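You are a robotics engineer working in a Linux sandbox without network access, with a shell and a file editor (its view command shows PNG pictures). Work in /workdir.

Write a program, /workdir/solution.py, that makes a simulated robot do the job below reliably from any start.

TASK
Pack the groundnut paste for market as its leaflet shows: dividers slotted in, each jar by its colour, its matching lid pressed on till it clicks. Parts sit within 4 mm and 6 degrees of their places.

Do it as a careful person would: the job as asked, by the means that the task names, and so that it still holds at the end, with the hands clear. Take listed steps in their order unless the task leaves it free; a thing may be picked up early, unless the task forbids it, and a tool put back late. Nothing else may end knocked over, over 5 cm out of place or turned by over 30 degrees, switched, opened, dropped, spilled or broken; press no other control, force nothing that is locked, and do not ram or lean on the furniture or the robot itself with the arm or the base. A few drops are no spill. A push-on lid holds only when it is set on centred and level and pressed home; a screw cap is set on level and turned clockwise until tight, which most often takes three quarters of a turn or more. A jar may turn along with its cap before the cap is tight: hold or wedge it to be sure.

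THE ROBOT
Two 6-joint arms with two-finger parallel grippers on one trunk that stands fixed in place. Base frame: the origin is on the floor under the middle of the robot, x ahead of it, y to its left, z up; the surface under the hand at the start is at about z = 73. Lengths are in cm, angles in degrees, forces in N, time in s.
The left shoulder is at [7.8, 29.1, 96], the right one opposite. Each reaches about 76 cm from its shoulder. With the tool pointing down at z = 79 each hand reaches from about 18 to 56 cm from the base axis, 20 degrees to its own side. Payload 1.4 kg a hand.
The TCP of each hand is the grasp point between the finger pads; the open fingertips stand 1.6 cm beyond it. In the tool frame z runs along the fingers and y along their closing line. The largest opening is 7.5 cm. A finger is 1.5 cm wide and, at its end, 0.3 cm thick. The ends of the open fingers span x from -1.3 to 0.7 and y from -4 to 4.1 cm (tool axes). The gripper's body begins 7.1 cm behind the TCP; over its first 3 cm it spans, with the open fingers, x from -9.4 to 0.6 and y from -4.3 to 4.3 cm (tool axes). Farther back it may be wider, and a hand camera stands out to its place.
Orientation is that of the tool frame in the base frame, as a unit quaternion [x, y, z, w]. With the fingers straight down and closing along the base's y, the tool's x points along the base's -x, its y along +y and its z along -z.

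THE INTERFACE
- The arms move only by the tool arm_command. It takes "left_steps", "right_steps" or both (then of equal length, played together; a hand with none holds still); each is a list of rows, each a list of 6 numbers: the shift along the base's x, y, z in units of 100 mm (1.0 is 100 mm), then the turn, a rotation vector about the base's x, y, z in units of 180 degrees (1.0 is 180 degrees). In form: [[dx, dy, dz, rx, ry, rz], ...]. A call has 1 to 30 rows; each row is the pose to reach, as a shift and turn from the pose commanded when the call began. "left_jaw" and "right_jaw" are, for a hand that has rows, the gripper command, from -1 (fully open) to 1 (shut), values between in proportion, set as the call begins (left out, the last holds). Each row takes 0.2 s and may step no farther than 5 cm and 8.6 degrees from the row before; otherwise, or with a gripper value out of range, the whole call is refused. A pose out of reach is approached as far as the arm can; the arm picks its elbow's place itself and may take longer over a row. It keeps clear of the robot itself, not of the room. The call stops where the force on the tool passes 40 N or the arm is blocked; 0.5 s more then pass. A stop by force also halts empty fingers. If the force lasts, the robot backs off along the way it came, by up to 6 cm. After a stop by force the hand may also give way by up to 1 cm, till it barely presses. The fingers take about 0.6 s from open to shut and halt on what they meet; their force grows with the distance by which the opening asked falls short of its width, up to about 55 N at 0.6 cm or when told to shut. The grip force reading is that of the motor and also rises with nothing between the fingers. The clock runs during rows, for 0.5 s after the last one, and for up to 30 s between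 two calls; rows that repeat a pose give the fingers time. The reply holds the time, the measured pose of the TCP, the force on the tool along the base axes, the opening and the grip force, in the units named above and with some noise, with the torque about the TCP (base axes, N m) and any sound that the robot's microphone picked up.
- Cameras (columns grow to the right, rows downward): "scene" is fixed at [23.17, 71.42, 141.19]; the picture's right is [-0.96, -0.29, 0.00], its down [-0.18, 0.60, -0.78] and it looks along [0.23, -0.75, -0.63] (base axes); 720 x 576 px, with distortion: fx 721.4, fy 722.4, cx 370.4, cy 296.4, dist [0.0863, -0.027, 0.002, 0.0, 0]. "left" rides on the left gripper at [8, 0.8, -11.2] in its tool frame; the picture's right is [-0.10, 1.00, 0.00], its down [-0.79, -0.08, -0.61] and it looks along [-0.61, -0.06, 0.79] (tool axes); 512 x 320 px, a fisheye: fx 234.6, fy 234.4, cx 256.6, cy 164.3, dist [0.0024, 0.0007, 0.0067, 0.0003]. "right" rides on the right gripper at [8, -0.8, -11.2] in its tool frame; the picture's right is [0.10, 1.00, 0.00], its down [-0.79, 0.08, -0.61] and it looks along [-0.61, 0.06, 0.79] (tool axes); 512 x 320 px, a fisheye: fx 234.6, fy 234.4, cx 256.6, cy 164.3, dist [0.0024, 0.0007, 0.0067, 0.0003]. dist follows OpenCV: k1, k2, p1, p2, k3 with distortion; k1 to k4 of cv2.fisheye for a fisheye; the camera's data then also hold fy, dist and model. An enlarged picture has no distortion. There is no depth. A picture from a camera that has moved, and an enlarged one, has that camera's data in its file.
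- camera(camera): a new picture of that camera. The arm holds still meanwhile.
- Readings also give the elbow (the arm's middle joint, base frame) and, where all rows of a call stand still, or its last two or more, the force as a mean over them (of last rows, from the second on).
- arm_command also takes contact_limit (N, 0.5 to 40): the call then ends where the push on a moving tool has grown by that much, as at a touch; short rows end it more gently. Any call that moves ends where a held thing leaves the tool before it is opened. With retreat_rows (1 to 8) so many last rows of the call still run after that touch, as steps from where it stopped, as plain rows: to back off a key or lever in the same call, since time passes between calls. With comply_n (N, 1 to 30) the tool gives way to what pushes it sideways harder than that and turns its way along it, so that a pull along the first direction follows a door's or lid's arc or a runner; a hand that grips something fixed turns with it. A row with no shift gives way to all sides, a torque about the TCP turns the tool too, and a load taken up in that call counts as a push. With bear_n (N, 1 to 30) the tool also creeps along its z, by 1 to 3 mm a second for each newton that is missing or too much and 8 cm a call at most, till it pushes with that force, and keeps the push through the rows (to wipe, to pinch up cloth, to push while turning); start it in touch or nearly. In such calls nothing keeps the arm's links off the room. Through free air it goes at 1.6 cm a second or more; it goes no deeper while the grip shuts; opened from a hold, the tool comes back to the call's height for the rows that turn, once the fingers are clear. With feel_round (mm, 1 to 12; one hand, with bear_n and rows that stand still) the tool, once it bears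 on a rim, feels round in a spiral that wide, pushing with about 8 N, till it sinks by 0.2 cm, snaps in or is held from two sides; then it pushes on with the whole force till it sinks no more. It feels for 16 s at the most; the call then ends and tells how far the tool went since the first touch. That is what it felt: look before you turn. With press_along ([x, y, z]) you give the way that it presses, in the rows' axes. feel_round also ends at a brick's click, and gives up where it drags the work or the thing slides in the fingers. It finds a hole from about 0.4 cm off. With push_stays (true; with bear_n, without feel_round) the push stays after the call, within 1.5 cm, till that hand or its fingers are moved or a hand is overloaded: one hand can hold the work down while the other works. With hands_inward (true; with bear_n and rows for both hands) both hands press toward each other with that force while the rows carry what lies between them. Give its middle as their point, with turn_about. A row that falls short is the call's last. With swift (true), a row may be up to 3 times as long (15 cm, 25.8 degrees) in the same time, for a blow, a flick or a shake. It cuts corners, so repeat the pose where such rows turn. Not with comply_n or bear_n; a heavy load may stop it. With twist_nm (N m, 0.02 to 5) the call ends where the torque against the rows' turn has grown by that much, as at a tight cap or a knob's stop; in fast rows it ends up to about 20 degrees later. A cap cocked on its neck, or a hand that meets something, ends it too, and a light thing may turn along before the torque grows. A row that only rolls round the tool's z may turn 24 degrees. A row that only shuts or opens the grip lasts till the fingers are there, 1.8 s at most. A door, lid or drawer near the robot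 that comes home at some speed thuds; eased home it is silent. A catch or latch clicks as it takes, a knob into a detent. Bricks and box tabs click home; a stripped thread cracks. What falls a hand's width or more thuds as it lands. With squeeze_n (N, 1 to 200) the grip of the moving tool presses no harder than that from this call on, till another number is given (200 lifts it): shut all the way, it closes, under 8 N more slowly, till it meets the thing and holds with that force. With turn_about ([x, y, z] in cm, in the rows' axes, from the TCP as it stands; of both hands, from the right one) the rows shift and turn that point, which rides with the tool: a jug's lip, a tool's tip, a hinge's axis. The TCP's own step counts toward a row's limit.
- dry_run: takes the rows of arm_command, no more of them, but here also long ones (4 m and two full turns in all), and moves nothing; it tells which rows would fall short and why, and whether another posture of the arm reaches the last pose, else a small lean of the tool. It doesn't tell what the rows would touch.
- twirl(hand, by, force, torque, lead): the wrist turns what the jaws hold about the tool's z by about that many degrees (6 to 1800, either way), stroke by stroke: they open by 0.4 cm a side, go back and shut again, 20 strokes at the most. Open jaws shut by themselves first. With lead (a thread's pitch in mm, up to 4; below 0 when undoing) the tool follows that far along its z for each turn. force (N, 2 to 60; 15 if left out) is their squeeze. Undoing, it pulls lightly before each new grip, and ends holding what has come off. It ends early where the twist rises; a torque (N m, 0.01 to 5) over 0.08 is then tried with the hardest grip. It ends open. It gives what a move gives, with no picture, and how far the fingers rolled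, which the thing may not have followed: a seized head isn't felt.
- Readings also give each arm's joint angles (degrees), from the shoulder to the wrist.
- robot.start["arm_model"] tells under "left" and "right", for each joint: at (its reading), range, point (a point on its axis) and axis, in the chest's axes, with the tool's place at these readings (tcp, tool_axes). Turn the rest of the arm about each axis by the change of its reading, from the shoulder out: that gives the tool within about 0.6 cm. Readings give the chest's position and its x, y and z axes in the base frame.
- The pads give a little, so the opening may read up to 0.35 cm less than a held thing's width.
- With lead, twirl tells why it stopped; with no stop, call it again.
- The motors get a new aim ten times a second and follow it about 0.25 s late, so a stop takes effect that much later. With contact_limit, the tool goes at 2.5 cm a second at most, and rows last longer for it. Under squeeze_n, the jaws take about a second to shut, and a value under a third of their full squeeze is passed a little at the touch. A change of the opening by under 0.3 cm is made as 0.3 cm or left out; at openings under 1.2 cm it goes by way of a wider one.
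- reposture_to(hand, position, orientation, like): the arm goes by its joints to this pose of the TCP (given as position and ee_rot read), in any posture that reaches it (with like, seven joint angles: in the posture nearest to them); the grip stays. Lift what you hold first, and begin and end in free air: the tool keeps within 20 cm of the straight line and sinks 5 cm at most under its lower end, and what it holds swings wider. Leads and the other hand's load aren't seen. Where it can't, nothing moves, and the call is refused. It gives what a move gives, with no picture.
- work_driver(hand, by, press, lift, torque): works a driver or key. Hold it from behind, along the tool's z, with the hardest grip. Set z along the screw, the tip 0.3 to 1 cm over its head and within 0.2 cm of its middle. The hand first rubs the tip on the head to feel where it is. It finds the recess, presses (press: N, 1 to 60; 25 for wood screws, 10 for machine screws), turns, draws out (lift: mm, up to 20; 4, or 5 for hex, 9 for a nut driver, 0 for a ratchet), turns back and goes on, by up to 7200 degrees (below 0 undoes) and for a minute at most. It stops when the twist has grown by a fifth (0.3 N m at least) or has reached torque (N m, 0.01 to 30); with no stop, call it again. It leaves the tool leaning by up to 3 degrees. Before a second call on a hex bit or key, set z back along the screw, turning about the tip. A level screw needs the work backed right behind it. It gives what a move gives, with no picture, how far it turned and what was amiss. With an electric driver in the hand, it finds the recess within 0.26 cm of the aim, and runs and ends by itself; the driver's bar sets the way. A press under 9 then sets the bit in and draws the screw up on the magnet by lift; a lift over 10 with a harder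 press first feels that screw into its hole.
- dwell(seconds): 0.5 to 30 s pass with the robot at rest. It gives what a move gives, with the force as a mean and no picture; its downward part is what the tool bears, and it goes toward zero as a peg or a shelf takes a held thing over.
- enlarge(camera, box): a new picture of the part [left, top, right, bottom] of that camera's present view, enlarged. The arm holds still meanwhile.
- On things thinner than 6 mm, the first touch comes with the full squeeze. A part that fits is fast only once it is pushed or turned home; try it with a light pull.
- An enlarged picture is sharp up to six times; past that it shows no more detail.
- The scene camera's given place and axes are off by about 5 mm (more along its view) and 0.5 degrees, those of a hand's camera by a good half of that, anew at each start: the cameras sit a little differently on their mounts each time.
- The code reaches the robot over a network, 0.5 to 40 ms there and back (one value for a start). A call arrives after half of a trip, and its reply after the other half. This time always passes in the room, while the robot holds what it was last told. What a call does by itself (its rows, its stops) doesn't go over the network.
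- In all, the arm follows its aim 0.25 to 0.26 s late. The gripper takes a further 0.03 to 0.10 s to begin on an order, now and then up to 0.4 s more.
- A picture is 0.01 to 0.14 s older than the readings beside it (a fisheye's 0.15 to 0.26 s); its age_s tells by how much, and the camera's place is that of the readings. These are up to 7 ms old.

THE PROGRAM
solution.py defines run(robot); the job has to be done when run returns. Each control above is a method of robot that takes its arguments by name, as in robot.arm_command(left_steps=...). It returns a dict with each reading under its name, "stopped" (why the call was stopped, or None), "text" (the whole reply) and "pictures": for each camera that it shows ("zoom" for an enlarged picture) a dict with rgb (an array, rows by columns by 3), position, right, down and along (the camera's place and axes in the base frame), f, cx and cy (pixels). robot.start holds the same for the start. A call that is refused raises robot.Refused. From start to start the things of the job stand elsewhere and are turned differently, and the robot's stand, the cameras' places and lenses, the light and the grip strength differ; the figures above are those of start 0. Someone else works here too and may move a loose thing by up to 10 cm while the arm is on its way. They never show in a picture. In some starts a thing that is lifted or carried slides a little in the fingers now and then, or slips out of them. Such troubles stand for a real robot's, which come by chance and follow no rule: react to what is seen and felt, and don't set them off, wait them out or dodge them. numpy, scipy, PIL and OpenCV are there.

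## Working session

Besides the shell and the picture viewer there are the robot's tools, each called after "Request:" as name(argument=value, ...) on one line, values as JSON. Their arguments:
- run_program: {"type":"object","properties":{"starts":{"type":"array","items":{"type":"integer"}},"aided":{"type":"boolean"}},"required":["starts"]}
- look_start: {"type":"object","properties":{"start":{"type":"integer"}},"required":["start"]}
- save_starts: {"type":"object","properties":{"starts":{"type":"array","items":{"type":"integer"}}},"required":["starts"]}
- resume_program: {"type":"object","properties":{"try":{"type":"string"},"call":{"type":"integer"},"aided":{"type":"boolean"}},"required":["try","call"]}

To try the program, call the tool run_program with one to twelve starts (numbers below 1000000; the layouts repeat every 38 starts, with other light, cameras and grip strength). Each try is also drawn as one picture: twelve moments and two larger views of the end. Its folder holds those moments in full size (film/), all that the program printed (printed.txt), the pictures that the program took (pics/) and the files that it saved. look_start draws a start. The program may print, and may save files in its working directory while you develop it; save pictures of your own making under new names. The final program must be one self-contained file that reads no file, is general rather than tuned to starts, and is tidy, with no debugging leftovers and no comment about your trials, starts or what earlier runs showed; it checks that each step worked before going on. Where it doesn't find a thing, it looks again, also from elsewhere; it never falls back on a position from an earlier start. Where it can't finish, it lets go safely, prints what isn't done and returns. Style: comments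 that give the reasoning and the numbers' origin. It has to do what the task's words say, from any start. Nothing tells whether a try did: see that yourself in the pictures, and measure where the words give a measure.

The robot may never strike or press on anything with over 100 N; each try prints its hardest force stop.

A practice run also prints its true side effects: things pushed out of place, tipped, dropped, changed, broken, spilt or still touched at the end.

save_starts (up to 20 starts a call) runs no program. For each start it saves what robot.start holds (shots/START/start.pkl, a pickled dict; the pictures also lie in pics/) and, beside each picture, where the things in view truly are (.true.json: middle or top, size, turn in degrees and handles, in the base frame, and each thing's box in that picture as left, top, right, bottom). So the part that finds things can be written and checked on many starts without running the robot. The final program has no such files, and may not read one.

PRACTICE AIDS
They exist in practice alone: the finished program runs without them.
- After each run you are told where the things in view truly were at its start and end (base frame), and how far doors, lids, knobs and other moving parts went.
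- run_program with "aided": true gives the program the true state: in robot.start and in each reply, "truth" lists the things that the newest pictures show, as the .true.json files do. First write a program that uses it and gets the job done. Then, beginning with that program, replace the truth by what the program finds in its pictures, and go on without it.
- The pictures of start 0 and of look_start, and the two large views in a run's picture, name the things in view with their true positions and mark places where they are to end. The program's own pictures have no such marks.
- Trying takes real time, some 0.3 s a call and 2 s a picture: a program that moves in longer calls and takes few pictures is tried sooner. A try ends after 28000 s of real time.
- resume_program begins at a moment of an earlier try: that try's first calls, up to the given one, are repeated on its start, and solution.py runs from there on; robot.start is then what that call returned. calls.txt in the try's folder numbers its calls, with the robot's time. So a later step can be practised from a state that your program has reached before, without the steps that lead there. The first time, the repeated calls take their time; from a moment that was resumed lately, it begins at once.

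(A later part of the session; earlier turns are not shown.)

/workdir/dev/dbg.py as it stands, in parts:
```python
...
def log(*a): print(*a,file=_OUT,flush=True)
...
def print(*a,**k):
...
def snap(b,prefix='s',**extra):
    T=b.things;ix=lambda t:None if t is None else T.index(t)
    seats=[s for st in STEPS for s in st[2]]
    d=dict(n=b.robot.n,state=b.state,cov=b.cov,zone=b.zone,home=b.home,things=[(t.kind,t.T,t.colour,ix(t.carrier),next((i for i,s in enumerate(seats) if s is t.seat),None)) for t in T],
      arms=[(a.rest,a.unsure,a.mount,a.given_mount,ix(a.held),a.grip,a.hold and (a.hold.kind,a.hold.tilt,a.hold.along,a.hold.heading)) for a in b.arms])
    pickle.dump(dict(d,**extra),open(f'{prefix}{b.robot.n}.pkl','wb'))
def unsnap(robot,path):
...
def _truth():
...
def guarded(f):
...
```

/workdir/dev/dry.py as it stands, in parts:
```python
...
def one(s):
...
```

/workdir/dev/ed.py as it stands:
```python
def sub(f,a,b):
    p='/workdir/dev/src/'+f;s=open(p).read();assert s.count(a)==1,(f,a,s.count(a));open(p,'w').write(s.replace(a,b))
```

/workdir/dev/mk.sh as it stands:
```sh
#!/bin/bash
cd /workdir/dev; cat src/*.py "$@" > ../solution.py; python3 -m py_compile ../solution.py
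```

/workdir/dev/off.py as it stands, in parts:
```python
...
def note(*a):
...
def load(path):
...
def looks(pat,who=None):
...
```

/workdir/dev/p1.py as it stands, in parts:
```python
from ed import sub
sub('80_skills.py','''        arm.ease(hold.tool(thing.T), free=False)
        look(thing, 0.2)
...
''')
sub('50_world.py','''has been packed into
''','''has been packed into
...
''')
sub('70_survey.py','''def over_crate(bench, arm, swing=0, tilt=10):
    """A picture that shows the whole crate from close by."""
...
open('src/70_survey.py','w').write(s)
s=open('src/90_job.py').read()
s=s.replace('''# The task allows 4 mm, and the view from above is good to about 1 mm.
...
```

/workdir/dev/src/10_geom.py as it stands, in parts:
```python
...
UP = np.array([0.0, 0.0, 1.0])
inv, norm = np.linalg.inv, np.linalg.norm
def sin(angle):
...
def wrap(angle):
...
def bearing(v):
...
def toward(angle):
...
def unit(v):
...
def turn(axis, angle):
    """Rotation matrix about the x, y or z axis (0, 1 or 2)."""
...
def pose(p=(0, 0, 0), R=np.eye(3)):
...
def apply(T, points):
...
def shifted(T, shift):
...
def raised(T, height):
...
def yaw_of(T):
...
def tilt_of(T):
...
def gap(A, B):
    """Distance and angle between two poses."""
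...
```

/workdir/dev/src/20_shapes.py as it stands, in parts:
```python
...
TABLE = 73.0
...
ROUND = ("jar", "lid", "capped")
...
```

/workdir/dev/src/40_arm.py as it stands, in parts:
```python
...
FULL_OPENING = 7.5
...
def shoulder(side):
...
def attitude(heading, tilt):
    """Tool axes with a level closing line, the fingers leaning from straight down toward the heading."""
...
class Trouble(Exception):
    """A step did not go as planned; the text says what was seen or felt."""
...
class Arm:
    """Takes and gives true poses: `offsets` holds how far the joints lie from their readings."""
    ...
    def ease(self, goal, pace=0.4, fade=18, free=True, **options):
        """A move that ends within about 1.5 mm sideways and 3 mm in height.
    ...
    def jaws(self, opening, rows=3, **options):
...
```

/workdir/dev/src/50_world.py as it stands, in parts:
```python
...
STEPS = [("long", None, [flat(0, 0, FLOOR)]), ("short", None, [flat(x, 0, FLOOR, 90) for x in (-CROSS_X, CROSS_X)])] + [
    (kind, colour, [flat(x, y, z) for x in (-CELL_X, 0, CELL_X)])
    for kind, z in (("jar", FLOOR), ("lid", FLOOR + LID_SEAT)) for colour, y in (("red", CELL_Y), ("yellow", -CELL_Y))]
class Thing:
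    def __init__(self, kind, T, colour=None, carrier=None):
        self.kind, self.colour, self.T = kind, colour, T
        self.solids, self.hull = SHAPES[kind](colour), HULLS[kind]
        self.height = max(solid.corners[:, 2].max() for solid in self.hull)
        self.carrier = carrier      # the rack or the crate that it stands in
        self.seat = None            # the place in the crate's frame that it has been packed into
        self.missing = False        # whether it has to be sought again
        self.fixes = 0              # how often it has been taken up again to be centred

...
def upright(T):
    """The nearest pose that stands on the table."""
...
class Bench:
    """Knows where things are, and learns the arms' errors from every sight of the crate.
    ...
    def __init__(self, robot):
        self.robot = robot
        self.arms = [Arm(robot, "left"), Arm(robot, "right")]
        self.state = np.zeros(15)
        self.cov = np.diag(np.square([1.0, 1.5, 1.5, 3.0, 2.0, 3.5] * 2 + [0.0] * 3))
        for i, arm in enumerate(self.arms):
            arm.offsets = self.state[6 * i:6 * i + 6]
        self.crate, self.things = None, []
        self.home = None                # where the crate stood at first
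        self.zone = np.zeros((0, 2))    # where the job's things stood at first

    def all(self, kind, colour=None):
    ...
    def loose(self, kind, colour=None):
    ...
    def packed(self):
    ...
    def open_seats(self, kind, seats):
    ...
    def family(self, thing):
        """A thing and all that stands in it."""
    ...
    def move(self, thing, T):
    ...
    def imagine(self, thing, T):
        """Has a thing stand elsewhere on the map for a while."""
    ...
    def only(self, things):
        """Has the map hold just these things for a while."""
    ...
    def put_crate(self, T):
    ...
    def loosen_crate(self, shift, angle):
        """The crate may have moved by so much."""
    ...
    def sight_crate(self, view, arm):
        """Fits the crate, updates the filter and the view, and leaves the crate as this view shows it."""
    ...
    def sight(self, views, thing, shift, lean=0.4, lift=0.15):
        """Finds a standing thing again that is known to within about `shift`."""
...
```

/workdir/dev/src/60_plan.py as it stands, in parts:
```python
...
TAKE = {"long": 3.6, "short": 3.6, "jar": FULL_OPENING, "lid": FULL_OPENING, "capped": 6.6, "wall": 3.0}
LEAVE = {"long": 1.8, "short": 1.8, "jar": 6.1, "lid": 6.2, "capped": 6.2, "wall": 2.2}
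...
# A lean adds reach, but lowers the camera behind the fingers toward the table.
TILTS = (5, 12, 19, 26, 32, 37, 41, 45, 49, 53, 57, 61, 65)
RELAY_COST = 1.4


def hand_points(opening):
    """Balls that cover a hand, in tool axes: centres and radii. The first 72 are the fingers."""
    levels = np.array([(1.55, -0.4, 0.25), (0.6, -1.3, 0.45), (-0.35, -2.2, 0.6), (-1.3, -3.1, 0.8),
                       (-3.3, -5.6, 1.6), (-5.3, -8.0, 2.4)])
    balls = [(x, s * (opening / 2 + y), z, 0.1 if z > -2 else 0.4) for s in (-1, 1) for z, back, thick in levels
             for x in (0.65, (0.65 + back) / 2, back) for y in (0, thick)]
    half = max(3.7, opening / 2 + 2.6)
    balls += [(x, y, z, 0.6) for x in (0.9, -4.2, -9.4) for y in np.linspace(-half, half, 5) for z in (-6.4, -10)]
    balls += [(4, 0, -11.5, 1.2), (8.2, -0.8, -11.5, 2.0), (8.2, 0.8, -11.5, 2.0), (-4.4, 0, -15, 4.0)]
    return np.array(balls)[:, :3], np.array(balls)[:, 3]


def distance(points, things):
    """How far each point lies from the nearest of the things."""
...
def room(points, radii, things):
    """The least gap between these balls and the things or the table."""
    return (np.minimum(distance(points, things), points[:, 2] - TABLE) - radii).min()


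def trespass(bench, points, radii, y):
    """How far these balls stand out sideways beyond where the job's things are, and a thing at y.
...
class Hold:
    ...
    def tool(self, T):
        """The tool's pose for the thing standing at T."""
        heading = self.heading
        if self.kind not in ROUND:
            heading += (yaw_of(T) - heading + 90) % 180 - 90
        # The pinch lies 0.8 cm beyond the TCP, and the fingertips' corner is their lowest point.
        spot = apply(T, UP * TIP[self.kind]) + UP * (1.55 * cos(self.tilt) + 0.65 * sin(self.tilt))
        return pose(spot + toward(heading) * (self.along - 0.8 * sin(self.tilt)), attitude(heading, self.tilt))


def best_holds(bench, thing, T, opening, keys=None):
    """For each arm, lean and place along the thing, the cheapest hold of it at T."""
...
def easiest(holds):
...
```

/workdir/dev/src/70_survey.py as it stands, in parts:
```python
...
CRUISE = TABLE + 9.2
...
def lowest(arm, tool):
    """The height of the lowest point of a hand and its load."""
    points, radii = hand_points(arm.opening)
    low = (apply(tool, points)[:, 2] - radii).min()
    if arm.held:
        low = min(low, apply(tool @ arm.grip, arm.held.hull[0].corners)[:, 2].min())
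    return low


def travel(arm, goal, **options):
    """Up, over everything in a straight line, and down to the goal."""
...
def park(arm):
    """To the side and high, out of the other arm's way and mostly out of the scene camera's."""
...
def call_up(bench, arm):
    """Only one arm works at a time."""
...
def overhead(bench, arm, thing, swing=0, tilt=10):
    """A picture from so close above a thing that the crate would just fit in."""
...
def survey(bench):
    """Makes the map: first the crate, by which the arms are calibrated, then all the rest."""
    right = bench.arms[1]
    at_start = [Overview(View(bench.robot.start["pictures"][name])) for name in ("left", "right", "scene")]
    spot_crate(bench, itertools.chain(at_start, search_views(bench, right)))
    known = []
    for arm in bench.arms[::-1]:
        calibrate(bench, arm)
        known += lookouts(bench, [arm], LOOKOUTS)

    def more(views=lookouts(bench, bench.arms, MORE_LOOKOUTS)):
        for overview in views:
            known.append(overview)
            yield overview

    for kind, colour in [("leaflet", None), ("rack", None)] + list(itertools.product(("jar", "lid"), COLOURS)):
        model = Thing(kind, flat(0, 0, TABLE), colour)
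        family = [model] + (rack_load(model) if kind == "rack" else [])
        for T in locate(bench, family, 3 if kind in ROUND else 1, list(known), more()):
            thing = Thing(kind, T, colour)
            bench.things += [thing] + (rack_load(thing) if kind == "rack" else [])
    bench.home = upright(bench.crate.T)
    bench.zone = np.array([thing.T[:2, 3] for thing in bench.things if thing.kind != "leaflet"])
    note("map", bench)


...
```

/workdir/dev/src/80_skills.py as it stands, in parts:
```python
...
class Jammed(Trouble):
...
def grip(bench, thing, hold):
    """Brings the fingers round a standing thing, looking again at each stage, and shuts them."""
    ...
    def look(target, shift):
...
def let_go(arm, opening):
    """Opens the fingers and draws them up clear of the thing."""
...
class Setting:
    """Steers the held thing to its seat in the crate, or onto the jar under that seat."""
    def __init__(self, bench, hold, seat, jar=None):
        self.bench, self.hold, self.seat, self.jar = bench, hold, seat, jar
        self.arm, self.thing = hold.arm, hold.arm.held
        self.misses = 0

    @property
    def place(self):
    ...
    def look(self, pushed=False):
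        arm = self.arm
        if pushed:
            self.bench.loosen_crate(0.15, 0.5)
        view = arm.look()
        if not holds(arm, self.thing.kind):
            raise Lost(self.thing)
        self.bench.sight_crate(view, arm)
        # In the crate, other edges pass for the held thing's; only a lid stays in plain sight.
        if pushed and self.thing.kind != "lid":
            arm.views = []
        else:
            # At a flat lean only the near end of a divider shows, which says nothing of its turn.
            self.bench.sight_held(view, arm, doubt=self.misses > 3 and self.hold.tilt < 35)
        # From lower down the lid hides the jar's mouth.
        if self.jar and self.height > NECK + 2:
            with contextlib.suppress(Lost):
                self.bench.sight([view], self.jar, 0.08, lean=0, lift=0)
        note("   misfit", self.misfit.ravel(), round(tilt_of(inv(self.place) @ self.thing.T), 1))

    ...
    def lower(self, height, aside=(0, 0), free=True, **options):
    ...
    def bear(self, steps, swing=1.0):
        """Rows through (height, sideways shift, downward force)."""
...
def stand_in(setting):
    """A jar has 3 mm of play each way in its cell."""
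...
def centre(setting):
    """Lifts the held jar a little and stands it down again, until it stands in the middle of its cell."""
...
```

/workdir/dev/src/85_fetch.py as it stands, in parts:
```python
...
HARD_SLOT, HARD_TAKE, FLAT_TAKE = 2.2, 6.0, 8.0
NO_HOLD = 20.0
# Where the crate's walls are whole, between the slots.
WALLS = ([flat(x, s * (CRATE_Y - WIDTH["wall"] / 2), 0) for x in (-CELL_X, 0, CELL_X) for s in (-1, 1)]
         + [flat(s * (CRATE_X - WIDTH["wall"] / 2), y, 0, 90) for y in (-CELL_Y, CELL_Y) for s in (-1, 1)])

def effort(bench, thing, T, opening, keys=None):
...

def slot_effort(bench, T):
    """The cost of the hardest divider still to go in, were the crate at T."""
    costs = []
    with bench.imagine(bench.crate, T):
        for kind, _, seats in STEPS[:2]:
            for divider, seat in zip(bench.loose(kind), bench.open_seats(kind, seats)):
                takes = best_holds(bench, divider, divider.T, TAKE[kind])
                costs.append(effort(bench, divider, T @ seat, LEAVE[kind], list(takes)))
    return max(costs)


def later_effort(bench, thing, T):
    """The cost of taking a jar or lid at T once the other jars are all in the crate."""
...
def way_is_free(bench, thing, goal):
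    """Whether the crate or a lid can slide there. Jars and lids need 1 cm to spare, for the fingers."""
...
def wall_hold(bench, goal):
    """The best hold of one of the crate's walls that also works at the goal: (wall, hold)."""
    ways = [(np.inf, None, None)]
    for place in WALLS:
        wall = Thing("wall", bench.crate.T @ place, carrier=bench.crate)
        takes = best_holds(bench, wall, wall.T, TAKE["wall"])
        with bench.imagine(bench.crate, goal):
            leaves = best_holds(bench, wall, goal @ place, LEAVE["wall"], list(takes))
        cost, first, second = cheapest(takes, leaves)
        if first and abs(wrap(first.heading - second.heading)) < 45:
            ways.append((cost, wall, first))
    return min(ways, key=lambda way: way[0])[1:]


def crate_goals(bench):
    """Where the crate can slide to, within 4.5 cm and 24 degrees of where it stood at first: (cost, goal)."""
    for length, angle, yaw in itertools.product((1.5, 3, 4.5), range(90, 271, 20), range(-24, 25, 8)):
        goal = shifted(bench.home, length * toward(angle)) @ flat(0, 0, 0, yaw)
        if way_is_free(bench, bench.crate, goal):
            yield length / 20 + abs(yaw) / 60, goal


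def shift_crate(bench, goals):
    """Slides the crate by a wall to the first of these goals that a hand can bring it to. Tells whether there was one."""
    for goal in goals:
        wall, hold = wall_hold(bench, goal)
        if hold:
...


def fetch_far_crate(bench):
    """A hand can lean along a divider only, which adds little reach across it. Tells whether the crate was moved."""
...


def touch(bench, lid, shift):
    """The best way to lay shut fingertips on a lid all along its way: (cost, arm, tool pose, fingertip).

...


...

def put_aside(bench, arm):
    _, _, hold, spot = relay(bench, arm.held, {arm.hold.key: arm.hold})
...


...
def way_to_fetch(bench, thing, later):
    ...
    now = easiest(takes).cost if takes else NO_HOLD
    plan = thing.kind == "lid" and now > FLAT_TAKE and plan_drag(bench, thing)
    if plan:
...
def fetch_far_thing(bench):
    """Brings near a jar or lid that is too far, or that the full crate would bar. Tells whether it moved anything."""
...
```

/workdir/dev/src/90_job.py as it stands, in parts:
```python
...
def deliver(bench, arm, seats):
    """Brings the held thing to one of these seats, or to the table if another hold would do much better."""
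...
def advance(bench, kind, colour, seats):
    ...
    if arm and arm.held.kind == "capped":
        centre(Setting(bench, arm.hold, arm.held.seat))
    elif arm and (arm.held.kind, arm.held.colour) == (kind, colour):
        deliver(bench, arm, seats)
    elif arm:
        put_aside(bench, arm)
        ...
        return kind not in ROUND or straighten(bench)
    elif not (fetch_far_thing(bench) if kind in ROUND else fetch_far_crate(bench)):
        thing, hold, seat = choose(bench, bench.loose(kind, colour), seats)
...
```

View /workdir/dev/v/a.png

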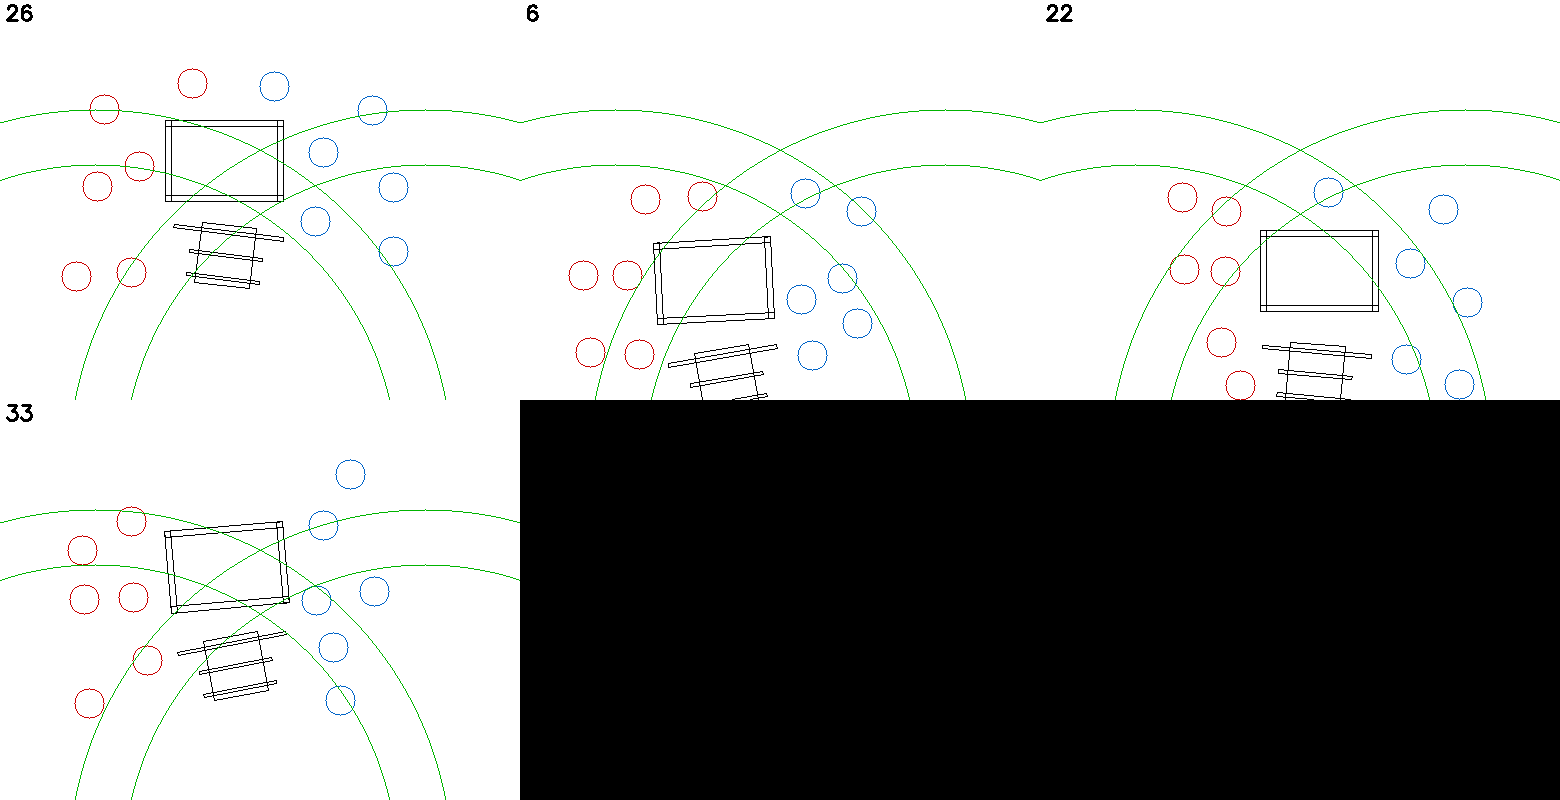

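```bash
cd /workdir/dev; cat reach.py; cat dry.py; cat lib.py; cat off.py | head -30; sed -n '/PLAN yellow jar \[76.35/,$p' ../runs/033_start26/log.txt | cut -c1-170 | head -24
```

```text
from lib import *
class FB:
    pass
class FR:
    def __init__(s,st): s.start=st
def bench_of(s):
    b=Bench(FR(start(s)))
    for t in truth(s):
        T=true_pose(t);n=t['name']
        if 'crate' in n: b.crate=Thing('crate',T);b.things.append(b.crate)
        elif 'divider' in n: b.things.append(Thing(n.split()[0],T))
        elif 'paste jar' in n: b.things.append(Thing('jar',T,'red' if 'crunchy' in n else 'yellow'))
        elif 'lid' in n: b.things.append(Thing('lid',T,'red'))
    d=[t for t in b.things if t.kind in('long','short')];m=np.mean([t.T[:3,3] for t in d],0)
    b.things.append(Thing('rack',flat(m[0],m[1],TABLE,yaw_of(d[0].T))))
    return b
def sig(h):
    out=''
    for n in ('left','right'):
        t=[k[1] for k in h if k[0].name==n]
        out+=f'{n[0].upper()}{min(t)}' if t else ''
    return out or '--'
if __name__=='__main__':
  for s in range(38):
    b=bench_of(s);C=b.crate.T
    o=f'{s:2d} ({C[0,3]:.0f},{C[1,3]:.0f},{yaw_of(C):.0f}) n{len(b.things)} '
    for k in ('long','short','jar','lid'):
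        o+=k[0]+':'+','.join(sig(best_holds(b,t,t.T,TAKE[k])) for t in b.things if t.kind==k)+' '
    o+='| '
    t=Thing('long',C);o+=sig(best_holds(b,t,C@flat(0,0,FLOOR),1.8))+' '
    t=Thing('short',C);o+=','.join(sig(best_holds(b,t,C@flat(x,0,FLOOR,90),1.8)) for x in(-3.3,3.3))+' '
    t=Thing('lid',C,'red');o+=','.join(sig(best_holds(b,t,C@flat(x,y,FLOOR+5),6.2)) for y in (3.3,-3.3) for x in(-6.6,0,6.6))
    print(o)
# plan the whole job on true layouts, without a robot
from reach import *
import lib,time,multiprocessing as mp
def _take(b,t,h): h.arm.held,h.arm.hold,t.carrier=t,h,None
def _down(b,h,spot): h.arm.held.T=spot;h.arm.held=None;O[-1]+='>'
def _drag(b,l,shift,arm,tool,tip): O.append(f'[drag{l.T[:2,3].round()}{shift[:2].round()}{arm.name[0]}{180-tilt_of(tool):.0f}]');l.T=shifted(l.T,shift)
def _shift(b,goals):
    for g in goals:
        w,h=wall_hold(b,g)
        if h: O.append(f'[shift{(g-b.home)[:2,3].round()}{wrap(yaw_of(g)-yaw_of(b.home)):.0f}{h.arm.name[0]}{h.tilt}]');b.move(b.crate,g);return True
    return False
lib.shift_crate=_shift
lib.take,lib.set_down,lib.drag=_take,_down,_drag;O=[]
def one(s):
    o=O;o.clear();lib.note=lambda *a:o.append(f'[{a[1]}{a[2].round()}{a[3].round(1)}{a[4][0]}{a[5]}]') if a[0]=='PLAN' and isinstance(a[1],str) else None
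    b=bench_of(s);b.zone=np.array([t.T[:2,3] for t in b.things]);rack=b.all('rack')[0];b.home=b.crate.T;t0=time.time()
    for i,t in enumerate(b.all('lid')): t.colour=COLOURS[i<3]
    for t in b.things:
        if t.kind in('long','short'): t.carrier=rack
    try:
        for kind,col,seats in STEPS:
            n=0
            while b.open_seats(kind,seats):
                n+=1;assert n<12
                if kind in ROUND and fetch_far_thing(b): continue
                if kind not in ROUND and fetch_far_crate(b): continue
                t,h,seat=choose(b,b.loose(kind,col),b.open_seats(kind,seats));o.append(f'{h.arm.name[0]}{h.tilt}')
                spot=route(b,t,{h.key:h},best_holds(b,t,b.crate.T@seat,LEAVE[kind]))[2]
                if spot is not None: t.T=spot;o[-1]+='>';continue
                t.T=b.crate.T@seat;t.seat=seat;t.carrier=b.crate
    except Exception as e: o.append('FAIL '+repr(e))
    return re.sub(r'\.(?=[ \]])','',re.sub(' +',' ',f'{s} '+' '.join(o)+f' t{time.time()-t0:.0f}'))
import re
if __name__=='__main__':
    with mp.Pool(2) as p:
        for r in p.imap(one,list(map(int,sys.argv[1:])) or range(38)): print(r,flush=True)
import glob,os,sys
from util import *
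for _f in sorted(glob.glob('/workdir/dev/src/*.py')): exec(compile(open(_f).read(),_f,'exec'),globals())
np.set_printoptions(precision=2,suppress=True,linewidth=170)
def overlay(view,bodies,others=(),k=1.0,im=None,col=None):
    if im is None:
        im=np.clip(view.rgb[:,:,::-1],0,255).astype('uint8').copy()
        if k!=1: im=cv2.resize(im,None,fx=k,fy=k,interpolation=cv2.INTER_CUBIC)
    o=Outline(view,bodies,others)
    if len(o.points):
        px,n,l,_=o.linearise(np.eye(4),np.zeros(3))
        for p,nn,ll,c in zip(px,n,l,o.coloured):
            t=np.array([-nn[1],nn[0]])*min(ll*.2,3);a=((p-t+.5)*k-.5)*16;b=((p+t+.5)*k-.5)*16
            cv2.line(im,tuple(a.astype(int)),tuple(b.astype(int)),col or((0,255,0) if c else (255,255,0)),1,16,4)
    return im
def tool_of(r,h): return pose(r[h+'_position'],Rotation.from_quat(r[h+'_ee_rot']).as_matrix())
def true_pose(t): return flat(t['centre'][0],t['centre'][1],t['foot_top_z'][0],t['yaw'])
from lib import *
import pickle,json
def note(*a):
    if len(a)>1 and isinstance(a[1],Fit): FITS.append(a)
import lib;lib.note=note;FITS=[]
SEATS=[s for x in STEPS for s in x[2]]
_P={}
def pic(run,at):
    if run not in _P: _P[run]=[(f,json.load(open(f))) for f in glob.glob(f'{run}/pics/*_zoom.json')]
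    f,p=min(_P[run],key=lambda e:norm(e[1]['position']-at));return dict(p,rgb=cv2.imread(f[:-4]+'png')[:,:,::-1])
def load(path):
    d=pickle.load(open(path,'rb'));b=Bench.__new__(Bench);b.state=d['state'];b.cov=d['cov'];b.zone=d['zone'];b.arms=[]
    b.things=[Thing(k,T,c) for k,T,c,_,_ in d['things']];b.crate=b.all('crate')[0]
    for t,(_,_,_,c,s) in zip(b.things,d['things']): t.carrier=None if c is None else b.things[c];t.seat=None if s is None else SEATS[s]
    for i,(name,x) in enumerate(zip(('left','right'),d['arms'])):
        a=Arm.__new__(Arm);a.name=name;a.side=1-2*i;a.offsets=b.state[6*i:6*i+6];(a.rest,a.unsure,a.mount,a.given_mount,h,a.grip,ho)=x
        a.joints=a.rest;a.opening=7.5;a.views=[];a.held=None if h is None else b.things[h];a.hold=ho and Hold(ho[0],(a,ho[1],ho[2]),ho[3]);b.arms.append(a)
    if 'arm' not in d: return b
    a=b.arms[d['arm']=='right'];a.joints=d['joints'];a.opening=d['opening']
    v=View(pic(os.path.dirname(path),(forward(a.side,a.joints)@a.given_mount)[:3,3]));v.joints=d['joints'];a.place(v)
    return b,a,v,d
def looks(pat,who=None):
    for f in sorted(glob.glob(f'/workdir/runs/{pat}/L*.pkl'),key=lambda f:(os.path.dirname(f),int(f.split('/L')[-1][:-4]))):
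        d=pickle.load(open(f,'rb'))
        if who is None or who(d): yield f
def held_kind(d):
    h=d['arms'][d['arm']=='right'][4];return None if h is None else d['things'][h][0]
def true_of(d,kind,p):
    return min((t for t in d['truth'] if kind in t['name'] and 'rack' not in t['name']),key=lambda t:norm(t['centre']-p),default=None)
def true_crate(d):
PLAN yellow jar [76.35 10.84] [ 6.6 -3.3] left 65 0.0 -25 inf call 533
    [181] yellow jar score 0.55 n 104 z 1.8 [ 0.42  0.15  0.    0.94 -0.86  0.22]
PRINT Trouble: the yellow jar needs another hold.
TROUBLE the yellow jar needs another hold [('<genexpr>', 2158), ('advance', 2125), ('take', 1576), ('grip', 1543)] call 537
PRINT Trouble: a yellow jar is out of reach.
TROUBLE a yellow jar is out of reach [('pack', 2158), ('<genexpr>', 2158), ('advance', 2124), ('choose', 2058)] call 539
PRINT Trouble: a yellow jar is out of reach.
TROUBLE a yellow jar is out of reach [('pack', 2158), ('<genexpr>', 2158), ('advance', 2124), ('choose', 2058)] call 541
PRINT Trouble: a yellow jar is out of reach.
TROUBLE a yellow jar is out of reach [('pack', 2158), ('<genexpr>', 2158), ('advance', 2124), ('choose', 2058)] call 543
PRINT Trouble: a yellow jar is out of reach.
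TROUBLE a yellow jar is out of reach [('pack', 2158), ('<genexpr>', 2158), ('advance', 2124), ('choose', 2058)] call 545
PRINT Trouble: a yellow jar is out of reach.
TROUBLE a yellow jar is out of reach [('pack', 2158), ('<genexpr>', 2158), ('advance', 2124), ('choose', 2058)] call 545
PRINT Trouble: a yellow jar is out of reach.
TROUBLE a yellow jar is out of reach [('pack', 2158), ('<genexpr>', 2158), ('advance', 2124), ('choose', 2058)] call 545
PRINT Trouble: a yellow jar is out of reach.
TROUBLE a yellow jar is out of reach [('pack', 2158), ('<genexpr>', 2158), ('advance', 2124), ('choose', 2058)] call 545
PRINT Gave up on the step of the yellow jars. Not done: yellow jars, red lids, yellow lids
JUDGE 8  l0/-0 s0/-0 s0/-0 j3/0 j3/0 j1/0 j1/0 j4/0!
END calls 551 clock 1158.5 real 1127 cpu 169
```

```bash
cd /workdir/dev; grep "^map" ../runs/033_start26/log.txt; cat > t1.py <<'EOF'
from off import *
last=None
for f in looks('033_start26'):
    d=pickle.load(open(f,'rb'))
    j=[t for t in d['truth'] if 'paste jar' in t['name'] and t['centre'][0]>73 and t['centre'][1]<20]
    c=[t for t in d['truth'] if 'crate' in t['name']]
    if j and j[0]['centre']!=last: last=j[0]['centre'];print(d['n'],last,c and (c[0]['centre'],c[0]['yaw']),d['state'].round(1))
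b=load('/workdir/runs/033_start26/s196.pkl');b.home=pickle.load(open('/workdir/runs/033_start26/s196.pkl','rb'))['home']
print(b.crate.T[:2,3],yaw_of(b.crate.T))
for t in b.things:
    if t.kind in ROUND:
        h=best_holds(b,t,t.T,7.5);e=easiest(h) if h else None
        print(t,t.T[:2,3],e and (e.arm.name,e.tilt,round(e.heading),round(e.cost,1)),round(later_effort(b,t,t.T),1))
EOF
python3 t1.py
```

```text
map crate(63,5) leaflet(82,11) rack(45,5) long divider(49,4) short divider(45,5) short divider(41,6) red jar(39,34) red jar(59,22) red jar(72,27) yellow jar(58,28) yellow jar(42,22) yellow jar(76,11) red lid(50,-10) red lid(57,-23) red lid(75,-4) yellow lid(45,-25) yellow lid(62,-11) yellow lid(70,-20)
60 [75.5, 12.2, 76.1] ([61.5, 6.5, 75.3], -90.0) [ -1.7  -0.5  -0.2  -3.5   0.3  -2.2  -2.    0.6  -0.8   1.1  -1.2  -0.2  62.7   4.8 -90.9]
[60.99  4.57] -107.22524261259582
red jar [39.09 34.07] ('left', 12, -3, np.float64(2.1)) 2.1
red jar [61.94 20.59] ('left', 26, -10, np.float64(0.4)) 0.4
red jar [72.02 27.03] ('left', 53, -33, np.float64(4.3)) 3.5
yellow jar [58.58 28.3 ] ('left', 19, -2, np.float64(0.2)) 0.2
yellow jar [41.96 21.98] ('left', 12, -13, np.float64(0.1)) 0.1
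yellow jar [76.35 10.84] None 20.0
red lid [ 50.17 -10.35] ('right', 12, 24, np.float64(0.1)) 0.1
red lid [ 56.59 -23.47] ('right', 12, 7, np.float64(1.4)) 1.4
red lid [74.78 -4.45] None 20.0
yellow lid [ 44.93 -24.68] ('right', 12, 8, np.float64(2.1)) 2.1
yellow lid [ 62.46 -10.93] ('right', 32, 39, np.float64(1.9)) 2.0
yellow lid [ 69.93 -20.21] ('right', 41, 9, np.float64(2.7)) 2.7
```

```bash
cd /workdir/dev; cat > t_ed.py <<'EOF'
from ed import sub
s=open('src/85_fetch.py').read()
i=s.index('def touch(');j=s.index('def put_aside')
s=s[:i]+'''def touch(bench, thing, shift):
    """The best way to lay shut fingertips on a jar or lid all along its way: (cost, arm, tool pose, fingertip).

    Rolled on its side the hand can lie much flatter, as its camera is then clear
    of the table; and a finger's flat end draws a thing along, where its corner slips.
    """
    points, radii = hand_points(0)
    others, best = [other for other in bench.things if other is not thing], (np.inf, None, None, None)
    # A jar is pressed on the side that trails, which keeps it from toppling. A lid is
    # low enough to be pressed short of its middle, but from 1 cm on it would tip.
    top, shorts = upright(thing.T)[:3, 3] + thing.height * UP, (0, 0.5, 1.0)
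    if thing.kind == "jar":
        top, shorts = top - 1.2 * unit(shift), (0,)
    for arm, tilt, roll, swing, short in itertools.product(
            bench.arms, (34, 40, 46, 51, 56, 60, 64, 68, 72), (-87, 87), (0, -15, 15, -30, 30), shorts):
        outward = bearing(top - shoulder(arm.side))
        R = attitude(outward + swing, tilt) @ turn(2, roll)
        tip = points[(points[:72] @ R[2]).argmin()]
        tool = pose(top - short * toward(outward) - R @ tip, R)
        slack = min(arm.slack(tool), arm.slack(shifted(tool, shift)))
        cost = tilt / 20 + abs(swing) / 60 + short + max(0, 10 - slack) / 6
        if slack > 0 and cost < best[0]:
            way = [apply(tool, points) + t * shift for t in np.linspace(0, 1, 6)]
            free = min(room(placed, radii, others) for placed in way)
            cost += 2 * max(0, 1.2 - free) + max(trespass(bench, placed, radii, top[1]) for placed in way)
            if free > 0.4 and cost < best[0]:
                best = cost, arm, tool, tip
    return best


def plan_drag(bench, thing):
    """How to drag a jar or lid to where it can be taken: (shift, arm, tool pose, fingertip), or None."""
    ranked, best = [], (np.inf, None)
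    for length, angle in itertools.product((4, 7, 10, 13), range(80, 281, 20)):
        goal = shifted(thing.T, length * toward(angle))
        if way_is_free(bench, thing, goal):
            cost = min(later_effort(bench, thing, goal), effort(bench, thing, goal, FULL_OPENING) + RELAY_COST)
            ranked.append((cost + length / 10, length * toward(angle)))
    for cost, shift in sorted(ranked, key=lambda entry: entry[0]):
        if cost > min(FLAT_TAKE, best[0] - 2):
            break
        strain, *way = touch(bench, thing, shift)
        best = min(best, (cost + strain, (shift, *way)), key=lambda entry: entry[0])
    return best[1]


def drag(bench, thing, shift, arm, tool, tip):
    """Shut fingertips reach 5 cm farther than a grasp, and draw along what they press on."""
    note("PLAN", "drag", thing.T[:2, 3], shift[:2], arm.name, round(180 - tilt_of(tool)))
    call_up(bench, arm)
    travel(arm, raised(tool, 7), opening=FULL_OPENING)
    mapped = thing.T
    bench.sight([arm.look()], thing, 1.0)
    tool, start = shifted(tool, (thing.T - mapped)[:3, 3] * [1, 1, 0] - 0.3 * UP), thing.T
    arm.jaws(0, rows=7, squeeze_n=20)
    arm.ease(raised(tool, 1.5), fade=12)
    arm.ease(tool, pace=0.15, fade=4, free=False)
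    # Without dither, which would let the fingers walk over it.
    arm.bear([(tool, force) for force in np.linspace(0, 5, 6)]
             + [(shifted(tool, t * shift), 5) for t in np.linspace(0, 1, round(norm(shift) / 0.4))], tip, swing=0)
    arm.ease(raised(arm.tool, 7), fade=4, free=False)
    arm.jaws(FULL_OPENING)
    thing.T = shifted(start, shift)
    bench.sight([arm.look()], thing, 1.0)
    note("DONE", thing.T[:2, 3])


'''+s[j:]
open('src/85_fetch.py','w').write(s)
sub('85_fetch.py','plan = thing.kind == "lid" and now > FLAT_TAKE and','plan = now > FLAT_TAKE and')
EOF
python3 t_ed.py; cat > t1.py <<'EOF'
from off import *
b=load('/workdir/runs/033_start26/s196.pkl');b.home=pickle.load(open('/workdir/runs/033_start26/s196.pkl','rb'))['home']
t=[t for t in b.all('jar') if t.T[0,3]>75][0]
p=plan_drag(b,t);print(p and (p[0],p[1].name,180-tilt_of(p[2])))
for length, angle in itertools.product((4, 7, 10), range(80, 281, 20)):
    goal = shifted(t.T, length * toward(angle))
    if way_is_free(b, t, goal): print(length,angle,later_effort(b, t, goal), effort(b, t, goal, FULL_OPENING),touch(b,t,length*toward(angle))[0])
EOF
python3 t1.py
```

```text
(array([-5.  ,  8.66,  0.  ]), 'left', np.float64(56.0))
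4 80 20.0 20.0 2.811695460278632
4 100 20.0 20.0 3.0
4 120 7.500128251626787 20.0 3.0
4 220 20.0 20.0 3.0
4 240 20.0 20.0 3.0
4 260 20.0 20.0 2.8
4 280 20.0 20.0 3.2
7 80 6.72572837383019 20.0 2.811695460278632
7 100 5.223333333333333 7.79102060361659 3.0
7 120 4.445558623336976 20.0 3.2538899362651708
7 240 20.0 20.0 3.0
7 260 20.0 20.0 3.01197259077586
7 280 20.0 20.0 3.4775504942956545
10 80 6.300719687914572 20.0 2.811695460278632
10 100 4.58 20.0 3.0
10 120 3.46 3.6818168271954708 3.6941154277859196
10 240 20.0 20.0 3.0
```

```bash
cd /workdir/dev; cat > x_res.py <<'EOF'
def _r(robot):
    b=unsnap(robot,'/workdir/runs/033_start26/s196.pkl')
    for t in b.packed():
        if t.kind not in ROUND: t.T=b.crate.T@t.seat
    try:
        while fetch_far_thing(b): log('TRUTH',[(t['centre'],t['tilt']) for t in _truth() if 'jar' in t['name'] and t['centre'][0]>62])
    except Trouble as t: print('Not finished',t)
    for a in b.arms: park(a)
run=guarded(_r)
EOF
./mk.sh dbg.py x_res.py
```

```text
(no output)
```

Request:
resume_program(try="033_start26", call=196, aided=true)

```text
start 26: the program ran to its end; ended at 503 s after 35 calls; force stops 0; side effects: none; picture: runs/037_start26/film.png
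truly, at the start (base frame, cm): market crate middle [61.5, 6.5, 75.3], turned -90.0 degrees; long divider middle [48.4, 5.7, 75.6], turned -97.0 degrees; short divider middle [40.1, 6.7, 75.6], turned -97.0 degrees; short divider middle [44.3, 6.2, 75.6], turned -97.0 degrees; smooth paste jar middle [75.5, 12.2, 76.1], turned -71.0 degrees; smooth paste jar middle [56.9, 29.6, 76.1], turned -80.0 degrees; smooth paste jar middle [41.1, 23.3, 76.1], turned 37.0 degrees; crunchy paste jar middle [70.9, 28.3, 76.1], turned 150.0 degrees; crunchy paste jar middle [60.4, 22.0, 76.1], turned 92.0 degrees; crunchy paste jar middle [40.4, 33.3, 76.1], turned 86.0 degrees; jar lid middle [70.6, -20.4, 73.8], turned -146.0 degrees; jar lid middle [63.0, -11.6, 73.8], turned -10.0 degrees; jar lid middle [45.0, -24.3, 73.8], turned 77.0 degrees; jar lid middle [75.0, -2.7, 73.8], turned 90.0 degrees; jar lid middle [56.7, -24.2, 73.8], turned 68.0 degrees; jar lid middle [50.5, -10.0, 73.8], turned -50.0 degrees
truly, at the end (base frame, cm): market crate middle [59.7, 6.4, 75.3], turned -105.0 degrees; long divider middle [59.7, 6.4, 75.6], turned -105.0 degrees; short divider middle [58.9, 3.3, 75.6], turned -16.0 degrees; short divider middle [60.6, 9.7, 75.6], turned -15.0 degrees; smooth paste jar middle [70.0, 19.7, 76.1], turned -72.0 degrees; smooth paste jar middle [56.9, 29.6, 76.1], turned -80.0 degrees; smooth paste jar middle [41.1, 23.3, 76.1], turned 37.0 degrees; crunchy paste jar middle [70.9, 28.3, 76.1], turned 150.0 degrees; crunchy paste jar middle [60.4, 22.0, 76.1], turned 92.0 degrees; crunchy paste jar middle [40.4, 33.3, 76.1], turned 86.0 degrees; jar lid middle [70.6, -20.4, 73.8], turned -146.0 degrees; jar lid middle [63.0, -11.6, 73.8], turned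 -10.0 degrees; jar lid middle [45.0, -24.3, 73.8], turned 77.0 degrees; jar lid middle [69.1, -11.0, 73.8], turned 93.0 degrees; jar lid middle [56.7, -24.2, 73.8], turned 68.0 degrees; jar lid middle [50.5, -10.0, 73.8], turned -50.0 degrees
```

```bash
cd /workdir/dev; cut -c1-200 ../runs/037_start26/log.txt | head -40
```

```text
PLAN drag [76.35 10.84] [-5.    8.66] left 56 call 196
    [1] yellow jar score 0.60 n 151 z 1.5 [ 0.05 -0.17  0.    1.04 -0.69  0.24]
    [2] yellow jar score 0.60 n 139 z 1.5 [ 0.16 -0.16  0.   -0.67 -1.19 -0.09]
  DONE [71.72 17.61]
TRUTH [([70.0, 19.7, 76.1], 0), ([70.9, 28.3, 76.1], 0), ([70.6, -20.4, 73.8], 0), ([63.0, -11.6, 73.8], 0), ([75.0, -2.7, 73.8], 0)]
PLAN drag [74.78 -4.45] [-5.   -8.66] right 56 call 210
    [3] red lid score 0.94 n 65 z 1.4 [-0.01 -0.05  0.    1.18 -0.7   0.1 ]
    [4] red lid score 0.80 n 47 z 1.1 [-0.03 -0.08  0.   -1.01  0.31 -0.08]
  DONE [ 69.95 -13.5 ]
TRUTH [([70.0, 19.7, 76.1], 0), ([70.9, 28.3, 76.1], 0), ([70.6, -20.4, 73.8], 0), ([63.0, -11.6, 73.8], 0), ([69.1, -11.0, 73.8], 0)]
JUDGE 3  l0/-0 s1/-0 s1/-0
END calls 231 clock 503.0 real 293 cpu 10
```

```bash
cd /workdir/dev; cat > t_ed.py <<'EOF'
from ed import sub
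# slab
sub('60_plan.py','''TILTS = (5, 12,''','''TILTS = (-3, 5, 12,''')
sub('60_plan.py','''RELAY_COST = 1.4
''','''RELAY_COST = 1.4
# The robot keeps its hands out of a slab before its trunk; dry runs gave its front and its top.
SLAB_X, SLAB_Z = 16.7, 84.7
''')
sub('60_plan.py','half = max(3.7, opening / 2 + 2.6)','half = max(3.7, opening / 2 + 2.0)')
sub('60_plan.py','''    """The least gap between these balls and the things or the table."""
    return (np.minimum(distance(points, things), points[:, 2] - TABLE) - radii).min()''','''    """The least gap between these balls and the things, the table or the robot's slab."""
    slab = (points[:, ::2] - (SLAB_X, SLAB_Z)).max(1)
    return (np.minimum.reduce([distance(points, things), points[:, 2] - TABLE, slab]) - radii).min()''')
sub('60_plan.py','0.65 * sin(self.tilt))','0.65 * sin(abs(self.tilt)))')
sub('70_survey.py','''    """The height of the lowest point of a hand and its load."""
    points, radii = hand_points(arm.opening)
    low = (apply(tool, points)[:, 2] - radii).min()
''','''    """The height of the lowest point of a hand and its load; over the robot's slab the hand counts as lower."""
    points, radii = hand_points(arm.opening)
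    x, _, z = apply(tool, points).T - radii
    low = (z - (x < SLAB_X + 1) * (SLAB_Z + 1 - CRUISE)).min()
''')
# homes
sub('50_world.py','''        self.kind, self.colour, self.T = kind, colour, T
''','''        self.kind, self.colour, self.T = kind, colour, T
        self.home = T               # where it stood at first
''')
sub('50_world.py','''        self.home = None                # where the crate stood at first
''','')
sub('70_survey.py','bench.home = upright(bench.crate.T)','bench.crate.home = upright(bench.crate.T)')
sub('85_fetch.py','shifted(bench.home,','shifted(bench.crate.home,')
sub('85_fetch.py','''def slot_effort(bench, T):
    """The cost of the hardest divider still to go in, were the crate at T."""
    costs = []
    with bench.imagine(bench.crate, T):
        for kind, _, seats in STEPS[:2]:
            for divider, seat in zip(bench.loose(kind), bench.open_seats(kind, seats)):
                takes = best_holds(bench, divider, divider.T, TAKE[kind])
                costs.append(effort(bench, divider, T @ seat, LEAVE[kind], list(takes)))
    return max(costs)
''','''def slot_effort(bench, T):
    """The cost of the hardest divider still to go in, were the crate at T."""
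    costs, held = [], {arm.held: arm.hold for arm in bench.arms}
    with bench.imagine(bench.crate, T):
        for kind, _, seats in STEPS[:2]:
            for divider, seat in zip(bench.loose(kind), bench.open_seats(kind, seats)):
                keys = [held[divider].key] if divider in held else list(best_holds(bench, divider, divider.T, TAKE[kind]))
                costs.append(effort(bench, divider, T @ seat, LEAVE[kind], keys or None))
    return max(costs)
''')
sub('85_fetch.py','''    ways = [(np.inf, None, None)]
    for place in WALLS:
        wall = Thing("wall", bench.crate.T @ place, carrier=bench.crate)
        takes = best_holds(bench, wall, wall.T, TAKE["wall"])
''','''    ways, keys = [(np.inf, None, None)], [(arm, tilt, 0.0) for arm in bench.arms if not arm.held for tilt in TILTS]
    for place in WALLS:
        wall = Thing("wall", bench.crate.T @ place, carrier=bench.crate)
        takes = best_holds(bench, wall, wall.T, TAKE["wall"], keys)
''')
s=open('src/85_fetch.py').read()
i=s.index('def shift_crate(');j=s.index('def fetch_far_crate')
s=s[:i]+'''def slide(bench, handle, hold, goal):
    """Slides the crate by a wall, or the rack by a divider."""
    arm, carrier = hold.arm, handle.carrier
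    note("PLAN", "shift " + carrier.kind, (goal - carrier.T)[:2, 3], np.array([wrap(yaw_of(goal) - yaw_of(carrier.T))]), hold.arm.name, hold.tilt)
    motion = goal @ inv(upright(carrier.T))
    grip(bench, handle, hold)
    try:
        handle.carrier = carrier
        arm.ease(motion @ arm.aim, pace=0.3, fade=8, free=False)
    finally:
        bench.move(carrier, motion @ carrier.T)
        let_go(arm, LEAVE[handle.kind])


def shift_crate(bench, goals):
    """Slides the crate to the first of these goals that a hand can bring it to. Tells whether there was one."""
    for goal in goals:
        wall, hold = wall_hold(bench, goal)
        if hold:
            with bench.only(bench.things + [wall]):
                slide(bench, wall, hold, goal)
            bench.put_crate(goal)
            bench.loosen_crate(1.0, 4.0)
            bench.sight_crate(overhead(bench, hold.arm, bench.crate), hold.arm)
            note("DONE", gap(upright(bench.crate.T), goal))
            return True
    return False


def push_near_rack(bench):
    """Slides the rack outward if a divider stands too close to the robot. Tells whether it did."""
    rack, = bench.all("rack")
    dividers, goal = bench.family(rack)[1:], shifted(rack.home, MOST_SHIFT * toward(0))
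    # The map may be 1.5 cm off.
    with bench.imagine(rack, shifted(rack.T, -1.5 * toward(0))):
        barred = any(effort(bench, divider, divider.T, TAKE[divider.kind]) == NO_HOLD for divider in dividers)
    if barred and rack.T[0, 3] < min(goal[0, 3] - 1.5, SLAB_X + 15):
        for divider in dividers:
            holds = best_holds(bench, divider, divider.T, TAKE[divider.kind])
            if holds:
                slide(bench, divider, easiest(holds), shifted(upright(rack.T), (goal - rack.T)[:3, 3] * [1, 0, 0]))
                bench.sight([easiest(holds).arm.look()], rack, 0.6)
                note("DONE", rack.T[:2, 3])
                return True
    return False


'''+s[j:]
open('src/85_fetch.py','w').write(s)
sub('85_fetch.py','''NO_HOLD = 20.0
''','''NO_HOLD = 20.0
# Nothing may end over 5 cm from where it stood.
MOST_SHIFT = 4.2
''')
sub('85_fetch.py','itertools.product((1.5, 3, 4.5),','itertools.product((1.5, 3, MOST_SHIFT),')
sub('85_fetch.py','within 4.5 cm and 24 degrees of where','turned by up to 24 degrees from how')
sub('80_skills.py','''        self.misses = 0

''','''        self.misses, self.planned = 0, bench.crate.T

''')
sub('80_skills.py','''        self.bench.sight_crate(view, arm)
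        # In the crate''','''        self.bench.sight_crate(view, arm)
        shift, angle = gap(self.planned, self.bench.crate.T)
        if shift > 3 or angle > 10:
            raise Trouble(f"the crate has moved by {shift:.0f} cm and {angle:.0f} degrees")
        # In the crate''')
sub('90_job.py','''        centre(Setting(bench, arm.hold, arm.held.seat))
    elif arm and (arm.held.kind, arm.held.colour) == (kind, colour):
        deliver(bench, arm, seats)
''','''        stand_in(Setting(bench, arm.hold, arm.held.seat))
    elif arm and (arm.held.kind, arm.held.colour) == (kind, colour):
        if kind in ROUND or not fetch_far_crate(bench):
            deliver(bench, arm, seats)
''')
sub('90_job.py','if kind in ROUND else fetch_far_crate(bench))','if kind in ROUND else push_near_rack(bench) or fetch_far_crate(bench))')
EOF
python3 t_ed.py; sed -i 's/home=b.home,/home=[t.home for t in T],/; s/;b.home=d.get(.home.);robot.n=d\[.n.\]/;robot.n=d["n"]/' dbg.py; python3 - <<'EOF'
s=open('/workdir/dev/dbg.py').read()
s=s.replace("b.crate=b.all('crate')[0]\n","b.crate=b.all('crate')[0]\n    for t,h in zip(b.things,d['home'] if isinstance(d['home'],list) else [d['home']]): t.home=h\n")
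open('/workdir/dev/dbg.py','w').write(s)
s=open('/workdir/dev/dry.py').read()
s=s.replace('b.home=b.crate.T;','').replace('b.home','b.crate.home').replace("                if kind not in ROUND and fetch","                if kind not in ROUND and push_near_rack(b): continue\n                if kind not in ROUND and fetch")
s=s.replace("lib.shift_crate=_shift","""lib.shift_crate=_shift
def _slide(b,h,hold,goal): O.append(f'[rack{(goal-h.carrier.T)[:2,3].round()}{hold.arm.name[0]}{hold.tilt}]');b.move(h.carrier,goal)
lib.slide=_slide;lib.Bench.sight=lambda *a,**k:None;lib.Arm.look=lambda *a:None""")
open('/workdir/dev/dry.py','w').write(s)
EOF
grep -n "home" dbg.py | cut -c1-150; sed -n 15,40p src/30_vision.py >/dev/null; timeout 570 python3 dry.py 6 22 32 11 27 28 26 33 13 24 | cut -c1-260
```

```text
71:    d=dict(n=b.robot.n,state=b.state,cov=b.cov,zone=b.zone,home=[t.home for t in T],things=[(t.kind,t.T,t.colour,ix(t.carrier),next((i for i,s in e
79:    for t,h in zip(b.things,d['home'] if isinstance(d['home'],list) else [d['home']]): t.home=h
6 [rack[4 0]l12] l19 r19 l12 l19 l19 l12 l12 l19 l19 r19 r26 l19 r12 r19 l12 t23
22 [rack[4 0]r12] l12 r12 r12 r12 l19 l19 l19 l19 r19 r26 r12 l19 r12 r12 r-3 t21
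32 [rack[4 0]l19] r12 r12 r12 r19 r26 l26 r19 l32 l19 r12 r12 r19 r12 r12 r12 t20
11 l19 l26 r12 l26 l19 l19 r32 l26 l12 r-3> l26 r26 r19 r32 r19 l12 t26
27 l19 l26 r12 l26 l19 l12 r32 l19 l12 l26 r26 r19 r32 r19 r12 t19
28 l12 l12 l12 l19 l19 l26 l19 l19 l19 l19 r26 r19 r41 r12 r12 t20
26 [shift[-1 -0]-16l26] r41 l26 l26 [drag[76 12][-5 9]l51] [drag[75 -3][-5 -9]r56] l37 l41 l41 l26 l26 l45 l37 r12> l41 r49 r45> l26 r12> l26 r32 t50
33 [shift[-4 2]8l19] l19 l26 l19 [drag[ 77 -16][-4 1]r51] l37 l32 l26 l41 l19 l19 r45 l32 r12> l26 r32 l19 r53> l19 t44
13 l19 l26 l12 [fetch[70 8][5.7]l49]> l37 l32 l26 l37 l19 l19 r37 r53 l26 r26 r32 r49> l12 t19
24 [shift[-4 -2]-16l19] l26 r32 r26 [drag[ 77 -18][-7 0]r51] l12> r32 l32 l19 r45 l32 l19 r32 r26 r26 r45 r12> r12> l32 l19 t56
```

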